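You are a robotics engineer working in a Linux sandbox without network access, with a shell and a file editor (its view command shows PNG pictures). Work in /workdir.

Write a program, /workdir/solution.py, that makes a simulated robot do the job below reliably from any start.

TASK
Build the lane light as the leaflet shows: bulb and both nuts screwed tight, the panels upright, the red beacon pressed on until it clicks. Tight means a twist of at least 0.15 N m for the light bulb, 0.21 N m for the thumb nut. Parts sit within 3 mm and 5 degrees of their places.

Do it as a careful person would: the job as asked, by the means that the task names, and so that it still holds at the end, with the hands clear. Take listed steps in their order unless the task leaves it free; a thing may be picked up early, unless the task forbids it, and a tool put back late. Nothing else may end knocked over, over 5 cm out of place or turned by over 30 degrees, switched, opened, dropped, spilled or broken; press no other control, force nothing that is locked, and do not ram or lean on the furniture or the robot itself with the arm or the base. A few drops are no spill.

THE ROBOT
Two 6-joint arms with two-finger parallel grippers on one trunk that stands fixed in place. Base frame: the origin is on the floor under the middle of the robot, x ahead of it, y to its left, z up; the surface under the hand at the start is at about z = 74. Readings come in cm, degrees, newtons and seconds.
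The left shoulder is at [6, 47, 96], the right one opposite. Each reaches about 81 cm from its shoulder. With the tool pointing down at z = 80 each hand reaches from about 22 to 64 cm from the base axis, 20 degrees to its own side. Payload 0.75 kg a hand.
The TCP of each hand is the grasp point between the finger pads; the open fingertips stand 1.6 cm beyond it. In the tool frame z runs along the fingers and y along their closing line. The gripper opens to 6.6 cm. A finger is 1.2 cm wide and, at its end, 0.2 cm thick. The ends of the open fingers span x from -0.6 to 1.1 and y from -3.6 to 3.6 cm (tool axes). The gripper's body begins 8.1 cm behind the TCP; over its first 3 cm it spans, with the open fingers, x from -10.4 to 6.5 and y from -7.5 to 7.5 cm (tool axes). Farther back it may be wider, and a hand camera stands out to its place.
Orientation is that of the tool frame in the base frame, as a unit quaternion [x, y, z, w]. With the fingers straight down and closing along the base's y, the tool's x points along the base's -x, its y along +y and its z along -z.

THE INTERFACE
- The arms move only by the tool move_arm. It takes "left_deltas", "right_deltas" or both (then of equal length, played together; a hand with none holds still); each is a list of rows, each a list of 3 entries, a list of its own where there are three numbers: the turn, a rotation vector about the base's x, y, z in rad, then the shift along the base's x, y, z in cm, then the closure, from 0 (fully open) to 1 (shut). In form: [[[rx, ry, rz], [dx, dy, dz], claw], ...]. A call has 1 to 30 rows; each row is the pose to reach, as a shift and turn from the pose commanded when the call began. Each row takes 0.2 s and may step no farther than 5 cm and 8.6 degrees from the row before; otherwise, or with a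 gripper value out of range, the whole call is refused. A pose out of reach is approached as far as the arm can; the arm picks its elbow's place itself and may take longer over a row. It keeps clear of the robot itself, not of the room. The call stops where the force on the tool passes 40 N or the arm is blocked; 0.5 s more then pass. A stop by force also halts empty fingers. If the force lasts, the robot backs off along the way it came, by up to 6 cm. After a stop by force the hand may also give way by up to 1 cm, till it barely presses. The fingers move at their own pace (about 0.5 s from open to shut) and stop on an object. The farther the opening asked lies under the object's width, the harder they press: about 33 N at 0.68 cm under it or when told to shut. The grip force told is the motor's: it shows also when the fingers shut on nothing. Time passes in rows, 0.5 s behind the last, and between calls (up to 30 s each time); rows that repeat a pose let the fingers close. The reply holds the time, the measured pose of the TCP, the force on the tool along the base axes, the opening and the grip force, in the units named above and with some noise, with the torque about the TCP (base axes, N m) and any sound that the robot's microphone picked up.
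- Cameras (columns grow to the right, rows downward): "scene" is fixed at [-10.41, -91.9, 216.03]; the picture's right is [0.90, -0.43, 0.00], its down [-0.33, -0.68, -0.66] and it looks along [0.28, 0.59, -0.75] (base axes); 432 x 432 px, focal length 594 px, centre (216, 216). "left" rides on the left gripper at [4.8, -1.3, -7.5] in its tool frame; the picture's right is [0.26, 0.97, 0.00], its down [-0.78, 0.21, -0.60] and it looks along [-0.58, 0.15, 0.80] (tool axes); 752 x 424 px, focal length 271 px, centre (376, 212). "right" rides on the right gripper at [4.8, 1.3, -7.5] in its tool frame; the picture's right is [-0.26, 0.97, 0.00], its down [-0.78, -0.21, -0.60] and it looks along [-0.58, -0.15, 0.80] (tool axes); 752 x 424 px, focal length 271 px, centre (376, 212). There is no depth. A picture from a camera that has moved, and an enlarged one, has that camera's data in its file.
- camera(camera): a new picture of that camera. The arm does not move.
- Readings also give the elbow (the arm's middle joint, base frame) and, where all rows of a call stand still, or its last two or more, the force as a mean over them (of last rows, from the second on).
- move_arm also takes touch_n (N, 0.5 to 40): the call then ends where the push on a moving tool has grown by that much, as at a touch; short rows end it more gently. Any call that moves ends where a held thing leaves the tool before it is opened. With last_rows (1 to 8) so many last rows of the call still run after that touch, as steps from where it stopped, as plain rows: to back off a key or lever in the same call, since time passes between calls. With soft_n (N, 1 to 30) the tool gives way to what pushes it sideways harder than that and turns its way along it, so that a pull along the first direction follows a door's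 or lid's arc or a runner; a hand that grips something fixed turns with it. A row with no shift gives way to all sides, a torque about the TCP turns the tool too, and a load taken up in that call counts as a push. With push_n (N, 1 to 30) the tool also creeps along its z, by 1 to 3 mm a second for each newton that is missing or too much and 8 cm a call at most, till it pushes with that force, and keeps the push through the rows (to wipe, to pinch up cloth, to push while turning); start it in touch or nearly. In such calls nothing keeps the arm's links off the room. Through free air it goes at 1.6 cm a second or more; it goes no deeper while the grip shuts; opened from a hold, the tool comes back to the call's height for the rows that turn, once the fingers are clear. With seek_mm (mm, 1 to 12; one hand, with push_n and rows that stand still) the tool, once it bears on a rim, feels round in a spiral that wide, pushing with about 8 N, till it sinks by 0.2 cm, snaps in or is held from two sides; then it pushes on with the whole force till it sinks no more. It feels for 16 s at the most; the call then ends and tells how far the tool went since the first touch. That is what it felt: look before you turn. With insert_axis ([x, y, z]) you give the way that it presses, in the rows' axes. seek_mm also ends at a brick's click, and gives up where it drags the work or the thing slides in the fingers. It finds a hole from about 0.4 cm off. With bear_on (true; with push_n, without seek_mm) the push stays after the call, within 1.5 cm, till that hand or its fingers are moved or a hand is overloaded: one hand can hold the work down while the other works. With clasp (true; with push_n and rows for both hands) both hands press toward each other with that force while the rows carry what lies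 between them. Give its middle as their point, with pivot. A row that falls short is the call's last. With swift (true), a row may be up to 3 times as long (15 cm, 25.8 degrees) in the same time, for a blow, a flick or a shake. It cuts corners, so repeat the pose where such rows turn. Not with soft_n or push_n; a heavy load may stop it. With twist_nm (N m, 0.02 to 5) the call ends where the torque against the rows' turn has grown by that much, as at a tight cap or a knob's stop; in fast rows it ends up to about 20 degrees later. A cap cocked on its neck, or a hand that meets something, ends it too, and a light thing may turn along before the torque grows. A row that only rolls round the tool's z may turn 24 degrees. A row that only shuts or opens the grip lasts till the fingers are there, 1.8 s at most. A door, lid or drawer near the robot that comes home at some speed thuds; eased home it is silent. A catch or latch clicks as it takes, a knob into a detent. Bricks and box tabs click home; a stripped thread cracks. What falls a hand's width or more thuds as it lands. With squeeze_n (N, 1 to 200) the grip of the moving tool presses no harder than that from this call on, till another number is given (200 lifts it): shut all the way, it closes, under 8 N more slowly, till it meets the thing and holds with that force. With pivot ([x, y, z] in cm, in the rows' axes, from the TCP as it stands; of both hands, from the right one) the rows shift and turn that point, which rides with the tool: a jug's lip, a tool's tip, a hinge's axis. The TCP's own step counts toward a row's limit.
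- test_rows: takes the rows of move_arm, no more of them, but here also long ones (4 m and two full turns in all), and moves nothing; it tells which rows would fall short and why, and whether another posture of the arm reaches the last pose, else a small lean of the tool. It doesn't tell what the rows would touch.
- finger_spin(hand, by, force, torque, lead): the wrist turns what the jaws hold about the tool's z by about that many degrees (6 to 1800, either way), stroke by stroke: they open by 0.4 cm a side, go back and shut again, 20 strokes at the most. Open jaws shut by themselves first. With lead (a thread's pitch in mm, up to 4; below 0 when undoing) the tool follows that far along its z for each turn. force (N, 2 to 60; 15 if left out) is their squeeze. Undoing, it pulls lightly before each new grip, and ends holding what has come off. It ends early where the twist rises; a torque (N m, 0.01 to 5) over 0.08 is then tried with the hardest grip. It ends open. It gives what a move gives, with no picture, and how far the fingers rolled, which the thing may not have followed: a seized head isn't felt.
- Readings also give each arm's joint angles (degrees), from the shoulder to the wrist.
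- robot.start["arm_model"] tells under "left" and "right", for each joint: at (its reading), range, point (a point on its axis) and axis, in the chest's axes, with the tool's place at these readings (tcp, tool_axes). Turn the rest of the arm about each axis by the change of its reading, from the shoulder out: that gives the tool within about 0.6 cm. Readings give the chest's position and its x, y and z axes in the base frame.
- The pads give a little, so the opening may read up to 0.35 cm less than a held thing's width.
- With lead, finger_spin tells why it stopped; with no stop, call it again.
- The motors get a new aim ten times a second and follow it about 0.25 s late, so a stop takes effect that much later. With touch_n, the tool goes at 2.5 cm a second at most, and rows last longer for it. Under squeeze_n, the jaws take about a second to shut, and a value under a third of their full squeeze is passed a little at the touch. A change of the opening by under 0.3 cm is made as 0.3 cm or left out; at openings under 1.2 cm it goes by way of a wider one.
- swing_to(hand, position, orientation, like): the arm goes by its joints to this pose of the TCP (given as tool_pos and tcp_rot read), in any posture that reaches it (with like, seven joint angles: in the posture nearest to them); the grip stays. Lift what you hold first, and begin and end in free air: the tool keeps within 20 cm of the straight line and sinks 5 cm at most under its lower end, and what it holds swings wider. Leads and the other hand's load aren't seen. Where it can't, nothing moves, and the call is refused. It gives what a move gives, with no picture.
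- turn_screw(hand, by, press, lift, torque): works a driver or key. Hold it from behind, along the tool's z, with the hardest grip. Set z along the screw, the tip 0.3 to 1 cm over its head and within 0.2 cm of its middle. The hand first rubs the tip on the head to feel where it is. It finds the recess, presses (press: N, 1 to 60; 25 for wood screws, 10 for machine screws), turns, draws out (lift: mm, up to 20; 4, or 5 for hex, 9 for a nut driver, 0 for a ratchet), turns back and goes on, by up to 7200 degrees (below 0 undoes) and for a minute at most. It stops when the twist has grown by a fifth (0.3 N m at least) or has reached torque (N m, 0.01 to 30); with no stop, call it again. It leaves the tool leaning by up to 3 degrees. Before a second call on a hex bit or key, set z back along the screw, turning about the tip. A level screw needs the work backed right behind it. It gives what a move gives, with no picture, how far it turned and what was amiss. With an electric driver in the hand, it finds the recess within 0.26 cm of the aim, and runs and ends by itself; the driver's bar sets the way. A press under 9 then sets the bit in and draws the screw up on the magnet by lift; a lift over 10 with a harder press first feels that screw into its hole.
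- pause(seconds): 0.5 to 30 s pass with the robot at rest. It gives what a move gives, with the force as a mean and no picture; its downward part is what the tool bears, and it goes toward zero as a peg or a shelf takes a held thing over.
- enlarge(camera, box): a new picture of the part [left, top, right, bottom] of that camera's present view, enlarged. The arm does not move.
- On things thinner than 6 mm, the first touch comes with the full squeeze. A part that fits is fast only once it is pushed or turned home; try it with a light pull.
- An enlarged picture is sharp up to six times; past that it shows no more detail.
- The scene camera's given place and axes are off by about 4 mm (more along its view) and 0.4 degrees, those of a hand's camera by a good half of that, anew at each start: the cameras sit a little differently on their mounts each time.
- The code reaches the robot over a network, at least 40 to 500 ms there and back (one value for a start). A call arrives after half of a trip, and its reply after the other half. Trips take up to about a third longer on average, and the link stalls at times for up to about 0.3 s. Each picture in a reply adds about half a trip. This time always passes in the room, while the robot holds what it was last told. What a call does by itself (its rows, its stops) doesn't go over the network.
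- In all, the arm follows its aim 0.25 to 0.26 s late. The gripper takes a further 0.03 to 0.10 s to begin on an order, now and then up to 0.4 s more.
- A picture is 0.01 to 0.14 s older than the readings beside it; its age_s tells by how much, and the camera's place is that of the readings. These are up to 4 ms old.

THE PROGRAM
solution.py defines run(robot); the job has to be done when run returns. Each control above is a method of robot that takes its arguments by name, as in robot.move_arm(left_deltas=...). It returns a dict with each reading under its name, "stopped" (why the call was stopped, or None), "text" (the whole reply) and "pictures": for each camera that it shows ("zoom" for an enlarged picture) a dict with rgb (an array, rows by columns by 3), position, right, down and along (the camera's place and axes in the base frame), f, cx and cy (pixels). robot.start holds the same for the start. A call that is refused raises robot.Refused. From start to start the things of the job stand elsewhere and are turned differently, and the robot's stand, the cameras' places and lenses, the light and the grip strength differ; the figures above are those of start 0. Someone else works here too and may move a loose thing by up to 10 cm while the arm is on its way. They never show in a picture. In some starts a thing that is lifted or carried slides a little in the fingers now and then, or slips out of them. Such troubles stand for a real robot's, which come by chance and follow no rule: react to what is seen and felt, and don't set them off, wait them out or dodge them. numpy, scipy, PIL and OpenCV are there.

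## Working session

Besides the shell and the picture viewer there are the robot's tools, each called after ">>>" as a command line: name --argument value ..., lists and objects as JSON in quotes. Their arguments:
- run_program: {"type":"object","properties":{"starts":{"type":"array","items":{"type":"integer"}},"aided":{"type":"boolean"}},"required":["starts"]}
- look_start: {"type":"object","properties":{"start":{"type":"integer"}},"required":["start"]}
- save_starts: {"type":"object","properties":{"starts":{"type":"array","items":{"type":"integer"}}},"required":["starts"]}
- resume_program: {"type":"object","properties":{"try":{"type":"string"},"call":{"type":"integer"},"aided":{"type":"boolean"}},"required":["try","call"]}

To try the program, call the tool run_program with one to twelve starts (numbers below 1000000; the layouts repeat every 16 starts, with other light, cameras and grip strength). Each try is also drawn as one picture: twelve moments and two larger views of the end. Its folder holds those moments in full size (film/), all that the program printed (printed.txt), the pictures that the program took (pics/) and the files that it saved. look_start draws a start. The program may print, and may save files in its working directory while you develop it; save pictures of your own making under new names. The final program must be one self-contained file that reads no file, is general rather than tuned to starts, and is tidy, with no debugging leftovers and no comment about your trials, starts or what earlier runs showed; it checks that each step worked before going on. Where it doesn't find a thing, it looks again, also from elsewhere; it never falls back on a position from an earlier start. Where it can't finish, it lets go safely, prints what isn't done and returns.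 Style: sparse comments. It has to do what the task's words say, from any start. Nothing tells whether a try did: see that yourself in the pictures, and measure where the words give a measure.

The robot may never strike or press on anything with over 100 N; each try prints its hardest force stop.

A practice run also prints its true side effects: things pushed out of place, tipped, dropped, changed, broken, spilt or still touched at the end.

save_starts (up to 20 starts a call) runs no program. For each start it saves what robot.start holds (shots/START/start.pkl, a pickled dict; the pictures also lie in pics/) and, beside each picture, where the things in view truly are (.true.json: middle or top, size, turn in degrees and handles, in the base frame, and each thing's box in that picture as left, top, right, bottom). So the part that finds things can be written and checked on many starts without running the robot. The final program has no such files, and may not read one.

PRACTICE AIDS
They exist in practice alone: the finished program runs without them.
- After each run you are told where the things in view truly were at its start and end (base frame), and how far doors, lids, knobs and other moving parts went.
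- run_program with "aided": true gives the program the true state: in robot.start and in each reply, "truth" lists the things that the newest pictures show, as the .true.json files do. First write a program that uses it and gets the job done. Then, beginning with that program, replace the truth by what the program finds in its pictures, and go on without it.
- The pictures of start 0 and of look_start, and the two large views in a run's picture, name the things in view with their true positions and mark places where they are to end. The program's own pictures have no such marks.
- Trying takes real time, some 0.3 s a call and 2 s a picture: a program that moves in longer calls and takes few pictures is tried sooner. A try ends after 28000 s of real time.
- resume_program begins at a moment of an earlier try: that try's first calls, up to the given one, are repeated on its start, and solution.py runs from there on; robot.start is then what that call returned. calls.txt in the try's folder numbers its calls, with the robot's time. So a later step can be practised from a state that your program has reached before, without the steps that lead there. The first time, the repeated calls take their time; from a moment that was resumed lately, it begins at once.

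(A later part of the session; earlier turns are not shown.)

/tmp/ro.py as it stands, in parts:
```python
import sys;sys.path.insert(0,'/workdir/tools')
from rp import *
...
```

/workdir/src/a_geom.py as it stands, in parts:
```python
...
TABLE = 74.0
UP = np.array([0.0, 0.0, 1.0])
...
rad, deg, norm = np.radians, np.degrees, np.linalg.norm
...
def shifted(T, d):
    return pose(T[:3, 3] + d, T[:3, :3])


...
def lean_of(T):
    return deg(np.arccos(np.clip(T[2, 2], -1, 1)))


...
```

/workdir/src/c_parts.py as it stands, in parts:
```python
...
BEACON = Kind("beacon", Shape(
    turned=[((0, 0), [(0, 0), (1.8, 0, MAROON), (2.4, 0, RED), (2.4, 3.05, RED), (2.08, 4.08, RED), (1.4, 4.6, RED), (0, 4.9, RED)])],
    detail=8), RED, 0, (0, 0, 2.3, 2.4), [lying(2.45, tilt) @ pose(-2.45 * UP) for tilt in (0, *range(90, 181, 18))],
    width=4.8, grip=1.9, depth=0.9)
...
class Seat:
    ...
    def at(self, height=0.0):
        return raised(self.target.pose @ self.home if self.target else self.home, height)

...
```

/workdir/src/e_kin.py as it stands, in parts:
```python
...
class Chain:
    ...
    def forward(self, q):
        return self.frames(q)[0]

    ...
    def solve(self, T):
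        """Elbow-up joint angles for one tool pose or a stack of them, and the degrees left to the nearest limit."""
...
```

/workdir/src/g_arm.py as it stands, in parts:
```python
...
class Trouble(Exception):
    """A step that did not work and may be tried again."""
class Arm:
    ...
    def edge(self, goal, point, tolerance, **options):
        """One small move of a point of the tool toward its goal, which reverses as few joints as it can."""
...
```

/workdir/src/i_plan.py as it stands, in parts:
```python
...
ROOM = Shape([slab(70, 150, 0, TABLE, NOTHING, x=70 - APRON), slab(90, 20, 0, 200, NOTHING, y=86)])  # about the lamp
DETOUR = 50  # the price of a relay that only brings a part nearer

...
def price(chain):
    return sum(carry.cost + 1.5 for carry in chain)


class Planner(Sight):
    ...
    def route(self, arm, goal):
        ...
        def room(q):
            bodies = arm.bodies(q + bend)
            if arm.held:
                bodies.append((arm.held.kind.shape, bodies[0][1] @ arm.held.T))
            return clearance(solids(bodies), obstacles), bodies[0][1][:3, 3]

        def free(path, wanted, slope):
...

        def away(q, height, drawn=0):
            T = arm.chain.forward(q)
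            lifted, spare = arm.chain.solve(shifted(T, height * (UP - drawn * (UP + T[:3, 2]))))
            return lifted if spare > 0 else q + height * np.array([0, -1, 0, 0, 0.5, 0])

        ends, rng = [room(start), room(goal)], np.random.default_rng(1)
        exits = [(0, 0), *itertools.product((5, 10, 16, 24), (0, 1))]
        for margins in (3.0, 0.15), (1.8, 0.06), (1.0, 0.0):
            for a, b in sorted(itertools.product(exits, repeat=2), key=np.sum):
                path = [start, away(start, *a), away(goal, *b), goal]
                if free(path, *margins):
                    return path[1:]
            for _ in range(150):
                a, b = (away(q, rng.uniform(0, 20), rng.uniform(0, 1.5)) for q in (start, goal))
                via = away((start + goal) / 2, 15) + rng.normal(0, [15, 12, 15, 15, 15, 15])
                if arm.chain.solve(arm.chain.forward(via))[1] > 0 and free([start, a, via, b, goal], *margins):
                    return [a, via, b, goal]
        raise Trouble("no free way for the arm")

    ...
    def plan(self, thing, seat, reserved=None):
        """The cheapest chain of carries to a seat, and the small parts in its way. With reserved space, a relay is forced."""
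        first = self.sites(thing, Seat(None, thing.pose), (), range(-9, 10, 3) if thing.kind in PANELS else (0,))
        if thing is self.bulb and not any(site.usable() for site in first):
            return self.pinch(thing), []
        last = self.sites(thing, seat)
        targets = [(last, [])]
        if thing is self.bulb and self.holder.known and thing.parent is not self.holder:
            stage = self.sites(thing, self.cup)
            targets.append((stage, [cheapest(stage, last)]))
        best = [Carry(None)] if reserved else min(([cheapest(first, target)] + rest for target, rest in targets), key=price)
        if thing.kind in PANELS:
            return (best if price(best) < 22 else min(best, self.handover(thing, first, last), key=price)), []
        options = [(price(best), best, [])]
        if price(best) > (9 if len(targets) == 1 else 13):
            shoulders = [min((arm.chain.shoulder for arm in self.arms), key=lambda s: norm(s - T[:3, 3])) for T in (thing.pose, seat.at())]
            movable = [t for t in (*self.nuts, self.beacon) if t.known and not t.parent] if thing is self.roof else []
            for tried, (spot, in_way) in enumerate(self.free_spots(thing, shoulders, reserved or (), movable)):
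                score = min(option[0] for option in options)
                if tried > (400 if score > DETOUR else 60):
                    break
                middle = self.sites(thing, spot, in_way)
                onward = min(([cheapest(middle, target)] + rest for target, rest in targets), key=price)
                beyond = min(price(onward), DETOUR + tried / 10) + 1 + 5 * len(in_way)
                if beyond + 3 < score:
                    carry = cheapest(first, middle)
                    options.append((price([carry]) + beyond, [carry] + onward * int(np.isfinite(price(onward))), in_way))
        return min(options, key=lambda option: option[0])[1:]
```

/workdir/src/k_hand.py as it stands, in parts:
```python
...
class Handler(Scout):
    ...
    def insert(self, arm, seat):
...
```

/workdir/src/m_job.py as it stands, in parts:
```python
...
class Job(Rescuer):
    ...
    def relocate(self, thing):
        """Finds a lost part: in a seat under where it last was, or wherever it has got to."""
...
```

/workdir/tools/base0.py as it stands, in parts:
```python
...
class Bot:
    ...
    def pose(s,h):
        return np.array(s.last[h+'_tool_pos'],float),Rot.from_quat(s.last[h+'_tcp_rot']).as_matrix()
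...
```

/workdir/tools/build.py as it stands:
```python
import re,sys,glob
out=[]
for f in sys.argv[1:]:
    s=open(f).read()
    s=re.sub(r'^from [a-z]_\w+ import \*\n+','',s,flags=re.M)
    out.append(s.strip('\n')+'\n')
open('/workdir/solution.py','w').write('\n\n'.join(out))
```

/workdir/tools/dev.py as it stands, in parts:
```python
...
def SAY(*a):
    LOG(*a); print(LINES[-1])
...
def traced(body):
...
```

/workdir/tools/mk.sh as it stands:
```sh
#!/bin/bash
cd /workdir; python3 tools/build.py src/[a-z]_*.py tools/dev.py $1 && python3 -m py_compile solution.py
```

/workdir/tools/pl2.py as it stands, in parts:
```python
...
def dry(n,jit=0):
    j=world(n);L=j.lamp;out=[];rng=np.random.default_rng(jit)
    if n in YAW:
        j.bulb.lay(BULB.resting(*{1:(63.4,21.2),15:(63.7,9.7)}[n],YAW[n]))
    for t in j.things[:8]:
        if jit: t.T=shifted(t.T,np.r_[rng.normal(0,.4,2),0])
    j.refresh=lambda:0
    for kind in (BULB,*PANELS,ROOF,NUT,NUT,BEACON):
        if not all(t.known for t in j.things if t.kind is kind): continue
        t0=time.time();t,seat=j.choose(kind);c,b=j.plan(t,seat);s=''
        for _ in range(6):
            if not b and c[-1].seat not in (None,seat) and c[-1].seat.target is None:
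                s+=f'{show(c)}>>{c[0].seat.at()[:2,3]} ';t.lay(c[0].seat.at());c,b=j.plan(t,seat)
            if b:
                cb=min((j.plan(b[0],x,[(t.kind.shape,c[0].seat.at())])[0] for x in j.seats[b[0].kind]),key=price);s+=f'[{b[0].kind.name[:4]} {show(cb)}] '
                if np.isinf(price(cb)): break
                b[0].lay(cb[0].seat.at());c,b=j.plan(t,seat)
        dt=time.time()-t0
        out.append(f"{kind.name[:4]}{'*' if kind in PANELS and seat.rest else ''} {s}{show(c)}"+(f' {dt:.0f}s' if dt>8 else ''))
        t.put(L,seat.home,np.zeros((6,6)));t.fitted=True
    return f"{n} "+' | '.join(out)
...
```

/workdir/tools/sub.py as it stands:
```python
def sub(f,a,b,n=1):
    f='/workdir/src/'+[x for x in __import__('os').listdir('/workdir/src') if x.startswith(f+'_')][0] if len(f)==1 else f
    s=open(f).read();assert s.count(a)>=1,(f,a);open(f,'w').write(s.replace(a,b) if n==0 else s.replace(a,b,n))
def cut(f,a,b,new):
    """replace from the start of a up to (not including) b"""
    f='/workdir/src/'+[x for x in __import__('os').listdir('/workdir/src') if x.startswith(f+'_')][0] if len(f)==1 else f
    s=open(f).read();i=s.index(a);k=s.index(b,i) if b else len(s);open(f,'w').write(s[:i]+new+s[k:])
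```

```bash
cd /workdir && cat > /tmp/e.py <<'EOF'
import sys;sys.path.insert(0,'/workdir/tools')
from sub import *
sub('i','''        def away(q, height, drawn=0):
            T = arm.chain.forward(q)
            lifted, spare = arm.chain.solve(shifted(T, height * (UP - drawn * (UP + T[:3, 2]))))
            return lifted if spare > 0 else q + height * np.array([0, -1, 0, 0, 0.5, 0])

        ends, rng = [room(start), room(goal)], np.random.default_rng(1)
        exits = [(0, 0), *itertools.product((5, 10, 16, 24), (0, 1))]
        for margins in (3.0, 0.15), (1.8, 0.06), (1.0, 0.0):
            for a, b in sorted(itertools.product(exits, repeat=2), key=np.sum):
                path = [start, away(start, *a), away(goal, *b), goal]
                if free(path, *margins):
                    return path[1:]
''','''        def away(q, height, drawn=0, inward=0):
            T = arm.chain.forward(q)
            lifted, spare = arm.chain.solve(shifted(T, height * (UP - drawn * (UP + T[:3, 2])) + [inward, 0, 0]))
            return lifted if spare > 0 else q + height * np.array([0, -1, 0, 0, 0.5, 0])

        def peril(path):
            """How long the held part hangs high up and near the table's edge."""
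            qs = np.vstack([np.linspace(a, b, 4)[:-1] for a, b in zip(path, path[1:])] + [goal])
            places = np.array([arm.chain.forward(q + bend)[:3, 3] for q in qs]) - [self.brink, 0, TABLE]
            x, _, z = np.maximum(places[1:] + places[:-1], 0).T / 2
            rows = np.maximum(np.abs(np.diff(qs, axis=0)).max(1) / 5, norm(np.diff(places, axis=0), axis=1) / 3)
            return rows @ (0.02 + np.exp(-x / (1 + 0.3 * z)))

        ends, rng = [room(start), room(goal)], np.random.default_rng(1)
        exits = [(0, 0), *itertools.product((5, 10, 16, 24), (0, 1))]
        paths = [[start, away(start, *a), away(goal, *b), goal] for a, b in sorted(itertools.product(exits, repeat=2), key=np.sum)]
        if arm.held and not arm.held.kind.period:
            for rise, fall, early, late in itertools.product((1, 6, 12, 18), (0, 4, 9), (0, 5, 10), (0, 6, 12)):
                a, b = away(start, rise, 0, early), away(goal, fall)
                paths.append([start, a, away((a + b) / 2, 0, 0, late), b, goal])
            paths.sort(key=peril)
        for margins in (3.0, 0.15), (1.8, 0.06), (1.0, 0.0):
            for path in paths:
                if free(path, *margins):
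                    return path[1:]
''')
EOF
python3 /tmp/e.py; sed -n 60,92p src/c_parts.py; python3 /tmp/ro.py v
```

```text
def ring(x, z, r):
    return [(x + r * np.cos(a), z + r * np.sin(a)) for a in np.linspace(0, 2 * np.pi, 14)]


LAMP = Kind("base", Shape(
    [slab(6.2, 9.2, -0.8, 0, BLUE), slab(3.8, 12.5, -PLATE, 0.4 - PLATE, METAL)] +
    [slab(1.0, 1.0, 0, POST_TOP, BLUE, x, y) for x in (-5.2, 5.2) for y in (-8.2, 8.2)],
    [((0, 0), [(1.97, 0), (1.97, SOCKET_TOP, WHITE), (1.345, SOCKET_TOP, WHITE), (1.345, 0.4, DARK), (0, 0.4, DARK)])] +
    [(xy, [(0.3, POST_TOP), (0.3, STUD_TOP - 0.1, METAL), (0.2, STUD_TOP, METAL), (0, STUD_TOP, METAL)]) for xy in STUDS],
    vague=chamfered), BLUE, 180, (0, 0, 1, 8), [lying(PLATE, 0)])
ROOF = Kind("roof", Shape(
    [slab(6.7, 9.7, 0, 0.6, BLUE)],
    [((0, 0), [(1.785, 0.6), (1.785, 2.2, WHITE), (1.585, 2.4, WHITE), (0, 2.4, WHITE)])] +
    [(xy, [(0.395, 0.605), (0, 0.605, DARK)]) for xy in STUDS]), BLUE, 180, (0, 0, 0.5, 7.5), width=3.55, grip=1.65, depth=0.65)
BULB = Kind("bulb", Shape(
    turned=[((0, 0), [(0, -GLOBE), (0.85, -GLOBE, METAL), (1.29, -5.09, METAL), (1.29, -3.3, METAL), (1.31, -3.29, WHITE),
                      (1.425, -2.35, WHITE), (1.875, -1.25, WHITE)])],
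    balls=[((0, 0, 0), 2.25, WHITE)]), WHITE, 0, (0, 0, 0, 2.25), [lying(2.25, 79)], width=4.5, depth=0.8)
NUT = Kind("thumb nut", Shape(
    turned=[((0, 0), [(0.32, 0), (0.75, 0, BRASS), (0.75, 0.4, BRASS), (1.38, 0.4, BRASS), (1.38, 1.5, BRASS), (0.32, 1.5, BRASS), (0.32, 0, DARK)])]),
    BRASS, 0, (0, 0, 1, 1.3), [pose(), lying(1.5, 180), lying(1.38, 90)], width=2.75, grip=1.05, depth=0.55, steepest=42)
BEACON = Kind("beacon", Shape(
    turned=[((0, 0), [(0, 0), (1.8, 0, MAROON), (2.4, 0, RED), (2.4, 3.05, RED), (2.08, 4.08, RED), (1.4, 4.6, RED), (0, 4.9, RED)])],
    detail=8), RED, 0, (0, 0, 2.3, 2.4), [lying(2.45, tilt) @ pose(-2.45 * UP) for tilt in (0, *range(90, 181, 18))],
    width=4.8, grip=1.9, depth=0.9)
HOLDER = Kind("bulb holder", Shape(
    [slab(3, 3, 0, 0.3, WOOD)],
    [((0, 0), [(2.4, 0.3), (2.4, 1.98, WOOD), (1.4, 1.98, WOOD), (1.4, 0.31, DARK), (0, 0.31, DARK)])]), WOOD, 90, (0, 0, 0.8, 3))
SIDE = Panel("side panel", 4.65, GREEN, GREEN, [
    ring(-2.3, 5.6, 0.76), [(-1.05, 4.7), (-1.05, 6.4), (-0.4, 6.35), (-0.1, 5.95), (-0.4, 5.5), (-0.8, 5.45)],
    [(1.3, 6.4), (0.42, 6.4), (0.42, 4.85), (1.25, 4.85)], [(0.42, 5.65), (1.15, 5.65)], [(1.8, 4.7), (1.8, 6.4), (3, 4.85), (3, 6.4)]])
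NUMBER = Panel("number panel", 7.65, WHITE, BLUE, [ring(0, 6.95, 1.95), [(1.85, 6), (1.7, 4.9), (1.3, 3.2), (0.3, 2.2), (-1.2, 1.9)]])
PANELS = [SIDE, SIDE, NUMBER, NUMBER]
start68 ulb x7/7 z25 n31 r1.2 2s | nut x20/20 z25 n31 r0.1 0s | nut x5/5 z26 n15 r1.7 0s | con x9/9 z32 n33 r0.9 1s
start69 ulb x8/8 z20 n20 r1.0 1s | nut x4/4 z10 n9 r1.2 0s | nut x21/4 z6 n9 r0.3 0s | nut x4/4 z25 n15 r0.6 0s | nut x4/4 z26 n15 r1.8 0s | con x20/6 z15 n12 r0.6 0s | con x6/5 z22 n14 r1.7 0s
start70 ulb x32/4 z16 n21 r0.9 1s | ulb x5/5 z25 n49 r3.4 1s | nut x12/0 z25 n45 r4.2 0s | nut x15/3 z22 n16 r2.4 2s | nut x3/3 z25 n15 r0.6 0s | nut x15/15 z24 n16 r0.4 0s | con x8/5 z10 n17 r0.6 0s | con x6/5 z26 n15 r1.5 0s
start71 ulb x33/21 z24 n38 r0.3 1s | nut x20/11 z6 n11 r0.0 0s | nut x12/12 z23 n27 r0.7 0s | nut x10/2 z25 n20 r2.4 0s | con x31/11 z6 n10 r0.0 0s | con x12/12 z26 n20 r0.6 1s
start72 ulb x18/18 z28 n25 r0.5 1s | nut x12/7 z25 n14 r1.2 0s | nut x19/19 z25 n28 r0.1 0s | con x17/17 z27 n36 r0.3 1s
start73 ulb x1/1 z30 n43 r5.0 1s | nut x5/4 z11 n10 r1.4 0s | nut x4/3 z11 n9 r1.6 0s | nut x4/4 z26 n17 r0.5 0s | nut x5/4 z26 n17 r2.1 0s | con x12/6 z18 n17 r0.6 1s | con x6/5 z31 n16 r1.5 0s
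start74 ulb x15/9 z12 n31 r0.6 0s | ulb x9/9 z31 n22 r1.5 1s | nut x12/5 z26 n22 r2.4 0s | nut x1/1 z26 n18 r1.1 0s | con x39/5 z21 n24 r1.2 1s | con x6/6 z36 n18 r1.8 0s
start75 ulb x7/7 z30 n24 r0.8 2s | nut x27/16 z25 n21 r0.5 1s | nut x3/3 z25 n29 r2.7 0s | con x12/12 z26 n30 r0.9 1s
start76 ulb x11/8 z19 n32 r1.3 0s | nut x10/10 z25 n33 r0.3 0s | nut x11/4 z25 n37 r4.1 0s | con x23/21 z27 n32 r0.5 1s
start77 ulb x10/7 z39 n29 r1.9 0s | nut x7/7 z24 n44 r1.7 0s | nut x7/7 z25 n35 r0.6 0s | con x17/17 z24 n31 r0.4 1s
start78 ulb x6/5 z47 n41 r6.5 1s | nut x10/5 z11 n18 r1.0 0s | nut x5/5 z26 n15 r1.7 0s | nut x12/12 z25 n30 r0.2 0s | con x18/18 z32 n38 r0.7 1s
start79 ulb x34/21 z33 n71 r1.8 1s | nut x5/4 z6 n10 r0.7 0s | nut x6/6 z25 n17 r0.3 0s | nut x16/11 z26 n41 r2.5 0s | con x18/6 z6 n8 r0.2 0s | con x8/8 z26 n18 r0.7 0s
start81 ulb x35/21 z31 n37 r0.7 1s | con x14/6 z14 n26 r1.7 1s | nut x10/2 z26 n28 r3.0 0s | nut x6/6 z29 n17 r2.1 0s | con x6/3 z36 n34 r5.4 1s
start83 ulb x8/8 z24 n25 r0.9 2s | nut x11/10 z22 n16 r1.2 0s | nut x28/28 z25 n15 r0.1 0s | con x13/13 z26 n26 r0.5 1s
mean [ 1.35  0.06 23.4  24.31  0.57] max [ 6.47  0.17 46.8  71.    2.37]
```

```bash
cd /workdir && cat > /tmp/e.py <<'EOF'
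import sys;sys.path.insert(0,'/workdir/tools')
from sub import *
cut('i','        def away(q, height, drawn=0, inward=0):','        raise Trouble("no free way for the arm")','''        def away(q, height, drawn=0):
            T = arm.chain.forward(q)
            lifted, spare = arm.chain.solve(shifted(T, height * (UP - drawn * (UP + T[:3, 2]))))
            return lifted if spare > 0 else q + height * np.array([0, -1, 0, 0, 0.5, 0])

        def possible(q):
            solved, spare = arm.chain.solve(arm.chain.forward(q))
            return spare > 0 and np.abs(solved - q).max() < 1

        def peril(path):
            """How long the held part hangs high up and near the table's edge."""
            qs = np.vstack([np.linspace(a, b, 4)[:-1] for a, b in zip(path, path[1:])] + [goal])
            places = np.array([arm.chain.forward(q + bend)[:3, 3] for q in qs]) - [self.brink, 0, TABLE]
            x, _, z = np.maximum(places[1:] + places[:-1], 0).T / 2
            rows = np.maximum(np.abs(np.diff(qs, axis=0)).max(1) / 5, norm(np.diff(places, axis=0), axis=1) / 3)
            return rows @ (0.02 + np.exp(-x / (1 + 0.3 * z)))

        def careful(path, margins):
            """The path, bent so that a part that can roll is carried low and well over the table."""
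            if arm.held and not arm.held.kind.period:
                path = np.array([*path[:2], (path[1] + path[2]) / 2, *path[2:]])
                least = peril(path)
                for scale in np.geomspace(SCALE, 2, N):
                    other = path.copy()
                    other[1:-1] += rng.normal(0, scale, 6) * rng.integers(0, 2, 6) * rng.integers(0, 2, (len(path) - 2, 1))
                    if peril(other) < 0.99 * least and all(possible(q) for q, p in zip(other, path) if (q != p).any()) and free(other, *margins):
                        path, least = other, peril(other)
            return path[1:]

        ends, rng = [room(start), room(goal)], np.random.default_rng(1)
        exits = [(0, 0), *itertools.product((5, 10, 16, 24), (0, 1))]
        for margins in (3.0, 0.15), (1.8, 0.06), (1.0, 0.0):
            for a, b in sorted(itertools.product(exits, repeat=2), key=np.sum):
                path = [start, away(start, *a), away(goal, *b), goal]
                if free(path, *margins):
                    return careful(path, margins)
            for _ in range(150):
                a, b = (away(q, rng.uniform(0, 20), rng.uniform(0, 1.5)) for q in (start, goal))
                via = away((start + goal) / 2, 15) + rng.normal(0, [15, 12, 15, 15, 15, 15])
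                if possible(via) and free([start, a, via, b, goal], *margins):
                    return careful([start, a, via, b, goal], margins)
''')
sub('i','DETOUR = 50 ','import os; SCALE, N = float(os.environ.get("SC", 15)), int(os.environ.get("N", 300))\nDETOUR = 50 ')
EOF
python3 /tmp/e.py; grep -n "no free way" -B8 src/i_plan.py | head -30;  python3 /tmp/ro.py v; N=1200 python3 /tmp/ro.py; SC=30 N=600 python3 /tmp/ro.py
```

```text
212-                path = [start, away(start, *a), away(goal, *b), goal]
213-                if free(path, *margins):
214-                    return careful(path, margins)
215-            for _ in range(150):
216-                a, b = (away(q, rng.uniform(0, 20), rng.uniform(0, 1.5)) for q in (start, goal))
217-                via = away((start + goal) / 2, 15) + rng.normal(0, [15, 12, 15, 15, 15, 15])
218-                if possible(via) and free([start, a, via, b, goal], *margins):
219-                    return careful([start, a, via, b, goal], margins)
220:        raise Trouble("no free way for the arm")
start68 ulb x9/9 z18 n24 r0.4 2s | nut x18/18 z22 n30 r0.1 1s | nut x5/5 z23 n15 r1.3 1s | con x8/8 z24 n42 r0.2 1s
start69 ulb x8/8 z17 n25 r0.7 1s | nut x4/4 z12 n10 r1.0 1s | nut x21/4 z6 n10 r0.3 0s | nut x6/6 z23 n25 r0.4 1s | nut x5/5 z22 n20 r0.7 1s | con x20/6 z11 n14 r0.3 1s | con x7/7 z23 n16 r1.0 1s
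start70 ulb x33/4 z14 n23 r0.7 1s | ulb x6/6 z26 n42 r2.2 1s | nut x14/14 z26 n56 r0.5 1s | nut x16/3 z13 n20 r0.3 1s | nut x3/3 z25 n16 r0.7 1s | nut x14/14 z21 n18 r0.2 1s | con x8/5 z14 n24 r0.4 1s | con x6/6 z27 n25 r1.4 1s
start71 ulb x34/21 z27 n39 r0.4 1s | nut x20/11 z6 n11 r0.0 0s | nut x14/14 z21 n28 r0.2 1s | nut x11/9 z22 n23 r0.9 1s | con x31/11 z6 n10 r0.0 0s | con x14/14 z25 n21 r0.2 1s
start72 ulb x19/19 z30 n37 r0.2 1s | nut x12/8 z22 n12 r0.9 1s | nut x17/17 z22 n27 r0.1 1s | con x17/17 z23 n34 r0.2 1s
start73 ulb x2/2 z30 n38 r3.0 1s | nut x5/4 z12 n13 r1.2 1s | nut x4/4 z11 n12 r1.0 1s | nut x4/4 z24 n16 r0.4 1s | nut x5/5 z22 n21 r1.5 1s | con x13/6 z10 n16 r0.2 1s | con x7/7 z23 n17 r1.1 1s
start74 ulb x15/9 z16 n32 r0.2 1s | ulb x12/12 z27 n25 r0.3 1s | nut x12/10 z22 n29 r1.4 1s | nut x1/1 z25 n21 r1.0 1s | con x37/6 z18 n24 r0.3 1s | con x6/6 z23 n19 r1.5 1s
start75 ulb x10/10 z25 n21 r0.4 2s | nut x25/16 z22 n25 r0.2 1s | nut x4/4 z21 n33 r0.8 1s | con x11/11 z23 n39 r0.2 1s
start76 ulb x12/7 z24 n37 r1.3 1s | nut x9/9 z21 n32 r0.1 1s | nut x12/10 z21 n55 r0.8 2s | con x23/22 z23 n39 r0.2 1s
start77 ulb x10/7 z24 n30 r1.1 1s | nut x7/7 z21 n49 r0.4 1s | nut x8/8 z22 n38 r0.2 1s | con x17/17 z23 n33 r0.1 1s
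start78 ulb x6/6 z38 n39 r4.5 2s | nut x10/5 z10 n20 r0.7 1s | nut x5/5 z22 n14 r1.3 1s | nut x13/13 z23 n29 r0.1 1s | con x16/16 z24 n42 r0.2 1s
start79 ulb x35/21 z23 n65 r0.4 2s | nut x7/4 z11 n23 r0.3 1s | nut x6/6 z26 n20 r0.3 1s | nut x18/17 z25 n54 r0.6 1s | con x18/6 z6 n8 r0.2 0s | con x9/9 z24 n28 r0.3 1s
start81 ulb x36/21 z21 n32 r0.1 1s | con x15/5 z10 n26 r0.8 1s | nut x11/8 z22 n27 r0.8 1s | nut x6/6 z22 n18 r1.4 1s | con x6/5 z28 n33 r2.1 2s
start83 ulb x8/8 z19 n22 r0.5 2s | nut x11/10 z21 n17 r1.0 1s | nut x28/28 z22 n17 r0.0 1s | con x14/14 z23 n24 r0.1 1s
mean [ 0.68  0.03 20.59 26.61  0.95] max [ 4.5   0.12 37.77 65.    2.4 ]
mean [ 0.52  0.02 19.21 25.16  2.74] max [ 2.94  0.09 27.43 63.    4.27]
mean [ 0.6   0.03 20.64 26.73  1.47] max [ 4.38  0.11 33.85 64.    2.85]
```

```bash
cd /workdir && grep -n "def clearance" -A16 src/b_shape.py; cat > /tmp/e.py <<'EOF'
import sys;sys.path.insert(0,'/workdir/tools')
from sub import *
sub('i','def careful(path, margins):','def careful(path):')
sub('i','return careful(path, margins)','return careful(path)')
sub('i','return careful([start, a, via, b, goal], margins)','return careful([start, a, via, b, goal])')
sub('i','and free(other, *margins):','and free(other, 3.0, 0.25):')
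EOF
python3 /tmp/e.py;  N=800 python3 /tmp/ro.py; time python3 tools/pl2.py 0 1 2 3 4 5 6 7 8 9 10 11 12 13 14 15 > /tmp/pl_a.txt; sed 's/side.*roof/roof/' /tmp/pl_a.txt
```

```text
133:def clearance(a, b, enough=4.0):
134-    """Least gap between two sets of boxes, by their separating axes."""
135-    offset = b[0] - a[0][:, None]
136-    outside = np.maximum(np.abs(np.einsum("mkx,nmx->nmk", b[1], offset)) - b[2], 0)
137-    i, j = np.nonzero(norm(outside, axis=2) < norm(a[2], axis=1)[:, None] + enough)
138-    if not len(i):
139-        return enough
140-    axes = np.hstack([a[1][i], b[1][j], np.cross(a[1][i][:, :, None], b[1][j][:, None]).reshape(-1, 9, 3)])
141-    gaps = np.abs(np.einsum("pkx,px->pk", axes, offset[i, j]))
142-    for boxes, k in ((a, i), (b, j)):
143-        gaps -= (np.abs(axes @ boxes[1][k].transpose(0, 2, 1)) * boxes[2][k][:, None]).sum(2)
144-    length = norm(axes, axis=2)
145-    return min(enough, np.where(length > 1e-3, gaps / (length + 1e-9), -1e3).max(1).min())
mean [ 0.78  0.03 21.19 25.97  1.85] max [ 6.81  0.16 46.85 63.    3.8 ]multiprocessing.pool.RemoteTraceback: 
"""
Traceback (most recent call last):
  File "/workdir/tools/pl2.py", line 14, in dry
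    t0=time.time();t,seat=j.choose(kind);c,b=j.plan(t,seat);s=''
                          ~~~~~~~~^^^^^^
  File "/workdir/src/m_job.py", line 97, in choose
    self.relocate(thing)
    ~~~~~~~~~~~~~^^^^^^^
  File "/workdir/src/m_job.py", line 39, in relocate
    self.park(arm)
    ~~~~~~~~~^^^^^
  File "/workdir/src/j_scout.py", line 16, in park
    self.travel(arm, self.lookout(arm, point, places, 26))
    ~~~~~~~~~~~^^^^^^^^^^^^^^^^^^^^^^^^^^^^^^^^^^^^^^^^^^^
  File "/workdir/src/j_scout.py", line 8, in travel
    arm.follow(self.route(arm, arm.aim(eased(arm, tool))))
    ~~~~~~~~~~^^^^^^^^^^^^^^^^^^^^^^^^^^^^^^^^^^^^^^^^^^^^
  File "/workdir/src/g_arm.py", line 128, in follow
    stopped = self.send([self.holding(q) + lead for q, lead in rows], **options)
  File "/workdir/src/g_arm.py", line 103, in send
    reply = self.robot.move_arm(**{self.name + "_deltas": rows}, **options)
            ^^^^^^^^^^^^^^^^^^^
AttributeError: 'Fake' object has no attribute 'move_arm'
"""

The above exception was the direct cause of the following exception:

Traceback (most recent call last):
  File "/workdir/tools/pl2.py", line 28, in <module>
    for s in Pool(2).starmap(dry,[(int(a),int(os.environ.get('J',0))) for a in sys.argv[1:]],1): print(s)
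             ~~~~~~~~~~~~~~~^^^^^^^^^^^^^^^^^^^^^^^^^^^^^^^^^^^^^^^^^^^^^^^^^^^^^^^^^^^^^^^^^^^
AttributeError: 'Fake' object has no attribute 'move_arm'

real	1m54.918s
user	3m40.982s
sys	0m0.210s
```

```bash
cd /workdir && sed -i 's/j.refresh=lambda:0/j.refresh=lambda:0;j.relocate=lambda t:0/' tools/pl2.py && sed -i 's/free(other, 3.0, 0.25)/free(other, 3.0, 0.15)/' src/i_plan.py && N=800 python3 /tmp/ro.py v | grep "78\|73\|mean"; grep -n bench tools/pl.py; time python3 tools/pl2.py 0 1 2 3 4 5 6 7 8 9 10 11 12 13 14 15 > /tmp/pl_a.txt; sed 's/side.*| roof/roof/' /tmp/pl_a.txt
```

```text
start73 ulb x4/4 z26 n47 r1.3 3s | nut x6/4 z6 n13 r0.7 1s | nut x4/4 z11 n13 r0.9 1s | nut x4/4 z23 n16 r0.4 1s | nut x5/5 z22 n27 r0.7 2s | con x12/6 z9 n16 r0.2 2s | con x7/7 z25 n18 r1.0 2s
start78 ulb x7/7 z31 n39 r3.3 3s | nut x10/5 z10 n19 r0.7 2s | nut x6/6 z22 n17 r1.0 1s | nut x12/12 z21 n29 r0.1 1s | con x16/16 z23 n35 r0.2 2s
mean [ 0.61  0.03 20.33 25.82  1.86] max [ 3.34  0.09 38.18 63.    3.18]
25:    places=np.array([t.pose[:2,3] for t in j.things[:8] if t.known]);j.bench=np.array([C[n][0]-APRON+2,places[:,1].min()-1]),places.max(0)+[2,0]
0 bulb l81(9.3) | roof r24(3.7)>[ 30. -15.] + l30(3.9) | thum l24(3.3) | thum l12(3.0) | beac r0(1.8)>[30. -9.] + l18(2.5)
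1 bulb l77(3.2) | roof [beac r24(3.3)>[51. -4.] + r30(4.2)] r30(4.7)>>[ 41.  -17.5] [thum l0(2.2)>[45. 36.] + l0(1.9)] r42(6.4)>[35. 16.] + l6(2.2) 20s | thum l36(5.1) | thum l0(1.9) | beac r24(3.4)>[35.  4.] + l12(2.1)
2 bulb l63(6.2) | roof r48(6.1) | thum r36(5.3) | thum l12(3.4) | beac r48(6.1)
3 bulb r54(6.6) | roof r18(2.6) | thum r18(4.3) | thum r6(2.1) | beac r6(2.6)
4 bulb l72(6.9) | roof r36(5.0) | thum r30(4.1) | thum l0(2.2) | beac r36(4.8)
5 bulb l72(7.2) | roof [thum l0(2.2)>[33. 24.] + l0(2.0)] r42(5.7)>[35. 10.] + l6(2.1) 8s | thum r0(2.2)>[ 33. -12.] + l30(3.9) | thum l0(2.1) | beac r24(3.4)>[35.  4.] + l12(2.1)
6 bulb r99(2.9)>[34.  7.] + l36(5.8) 11s | roof [thum l36(5.7)>[43. 39.] + l0(1.9)] r30(4.8)>[35.  9.] + l6(2.1) 25s | thum r0(2.2)>[ 33. -13.] + l30(4.0) 9s | thum l0(1.9) | beac r12(2.7)>[35.  3.] + l12(2.1)
7 bulb l72(7.5) | roof l30(3.7) | thum l30(5.9) 16s | thum r0(2.3)>[29. -0.] + l0(2.1) | beac r6(2.1)>[31. -0.] + l6(1.9)
8 bulb r36(5.9) | roof r30(3.6) | thum l36(5.9) | thum r24(3.5) | beac r30(4.0)
9 bulb r63(5.7)>[38. -5.] + l18(2.5) | roof [thum l0(2.4)>[33. 24.] + l0(2.0)] r24(3.5)>[35. 10.] + l6(2.1) 10s | thum r0(2.2)>[ 33. -14.] + l30(4.3) 9s | thum l0(2.1) | beac r12(2.8)>[35.  4.] + l12(2.1)
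10 bulb r45(4.4)>[33. -5.] + l9(2.2) | roof r48(6.4) | thum l30(4.7) | thum l24(4.0) | beac r48(6.4)
11 bulb r72(7.3) | roof r24(3.5) | thum r36(4.5) | thum r24(3.6) | beac r24(3.6)
12 bulb l36(7.9) | roof l36(5.7) | thum r42(5.4) | thum l30(4.5) | beac r48(6.5)
13 bulb l54(7.0) | roof r18(2.6) | thum r30(4.8) | thum r18(3.4) | beac r18(3.2)
14 bulb l36(6.2) | roof r48(6.7) | thum r0(2.8)>[28.  2.] + l0(2.0) 14s | thum r42(5.5) | beac r48(6.6)
15 bulb l86(3.4) | roof r42(6.1)>[35. 15.] + l0(2.0) | thum r0(2.3)>[33. -7.] + l24(3.1) 9s | thum l24(4.6) | beac r0(1.8)>[35. -9.] + l24(2.9)
real	1m55.315s
user	3m40.741s
sys	0m0.175s
```

```bash
cd /workdir && cat > /tmp/e.py <<'EOF'
import sys;sys.path.insert(0,'/workdir/tools')
from sub import *
sub('i','import os; SCALE, N = float(os.environ.get("SC", 15)), int(os.environ.get("N", 300))\n','')
sub('i','np.geomspace(SCALE, 2, N)','np.geomspace(15, 2, 800)')
sub('i','''                beyond = min(price(onward), DETOUR + tried / 10) + 1 + 5 * len(in_way)
''','''                inland = min(spot.at()[0, 3] - self.brink - 4, 7) * (not thing.kind.period)
                beyond = min(price(onward), DETOUR + tried / 10) + 1 + 5 * len(in_way) - 0.35 * inland
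''')
EOF
python3 /tmp/e.py; sed -i 's/places\[:,1\].min()-1\]/min(places[:,1].min()-1,-WING)]/' tools/pl.py; python3 tools/pl2.py 0 1 5 6 7 9 10 14 15 > /tmp/pl_b.txt; sed 's/side.*| roof/roof/' /tmp/pl_b.txt
```

```text
0 bulb l81(9.3) | roof r18(3.7)>[ 30. -14.] + l30(3.7) | thum l24(3.3) | thum l12(3.0) | beac r0(1.8)>[36. -8.] + l18(2.8)
1 bulb l77(3.2) | roof r36(4.7)>>[ 35. -20.] [thum l24(4.4)>[41. 38.] + l0(1.9)] [thum l0(2.4)>[41. 32.] + l0(2.0)] r24(4.2)>[35. 10.] + l6(2.1) 34s | thum l30(4.2) | thum l0(1.9) | beac r12(2.6)>[35.  4.] + l12(2.1)
5 bulb l72(7.2) | roof [thum l0(2.3)>[57. 36.] + l0(2.0)] r42(5.7)>[35. 10.] + l6(2.1) 8s | thum r0(2.3)>[ 37. -12.] + l30(4.4) 8s | thum l0(2.0) | beac r24(3.5)>[37.  4.] + l18(2.6)
6 bulb r90(3.1)>[37.  6.] + l36(5.8) 12s | roof r42(6.4)>[35. 16.] + l6(2.2) | thum r6(2.8)>[35.  2.] + l6(2.2) 11s | thum l36(5.9) | beac r12(2.9)>[35.  4.] + l12(2.1)
7 bulb l72(7.5) | roof l30(3.7) | thum l30(5.9) 15s | thum r0(2.4)>[31.  0.] + l0(2.1) | beac r6(2.1)>[31.  0.] + l6(1.8)
9 bulb r63(5.7)>[38. -5.] + l18(2.5) | roof [thum l0(2.4)>[39. 32.] + l0(2.0)] r24(3.4)>[35. 10.] + l6(2.1) 11s | thum r0(2.3)>[ 37. -12.] + l30(4.4) 10s | thum l0(2.2) | beac r12(2.8)>[35.  4.] + l12(2.1)
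10 bulb r45(4.4)>[33. -5.] + l9(2.2) | roof r48(6.4) | thum l30(4.7) | thum l24(4.0) | beac r48(6.4)
14 bulb l36(6.2) | roof r48(6.7) | thum r0(2.4)>[40. -8.] + l24(3.6) 16s | thum r42(5.5) | beac r48(6.6)
15 bulb l86(3.4) | roof r42(6.1)>[35. 15.] + l0(2.0) | thum r0(2.5)>[41. -7.] + l24(3.6) 9s | thum l24(4.6) | beac r6(1.9)>[39. -9.] + l24(3.4)
```

```bash
cd /workdir; cp /tmp/ro.py tools/ro.py; cat > tools/t5.py <<'EOF'
_fn=Job.fit_next; DONE=[]
def fn(self,kind,thread):
    if kind is BEACON and not DONE:
        DONE.append(1)
        for _ in range(2):
            e0=[a.errors[:6].copy() for a in self.arms]
            self.beacon.known=False; self.relocate(self.beacon)
            SAY('reloc',self.beacon.pose[:3,3],f'lean {lean_of(self.beacon.pose):.0f}',max(np.abs(a.errors[:6]-e).max() for a,e in zip(self.arms,e0)))
    return _fn(self,kind,thread)
Job.fit_next=fn
run=traced(run)
EOF
tools/mk.sh tools/t5.py
```

```text
(no output)
```

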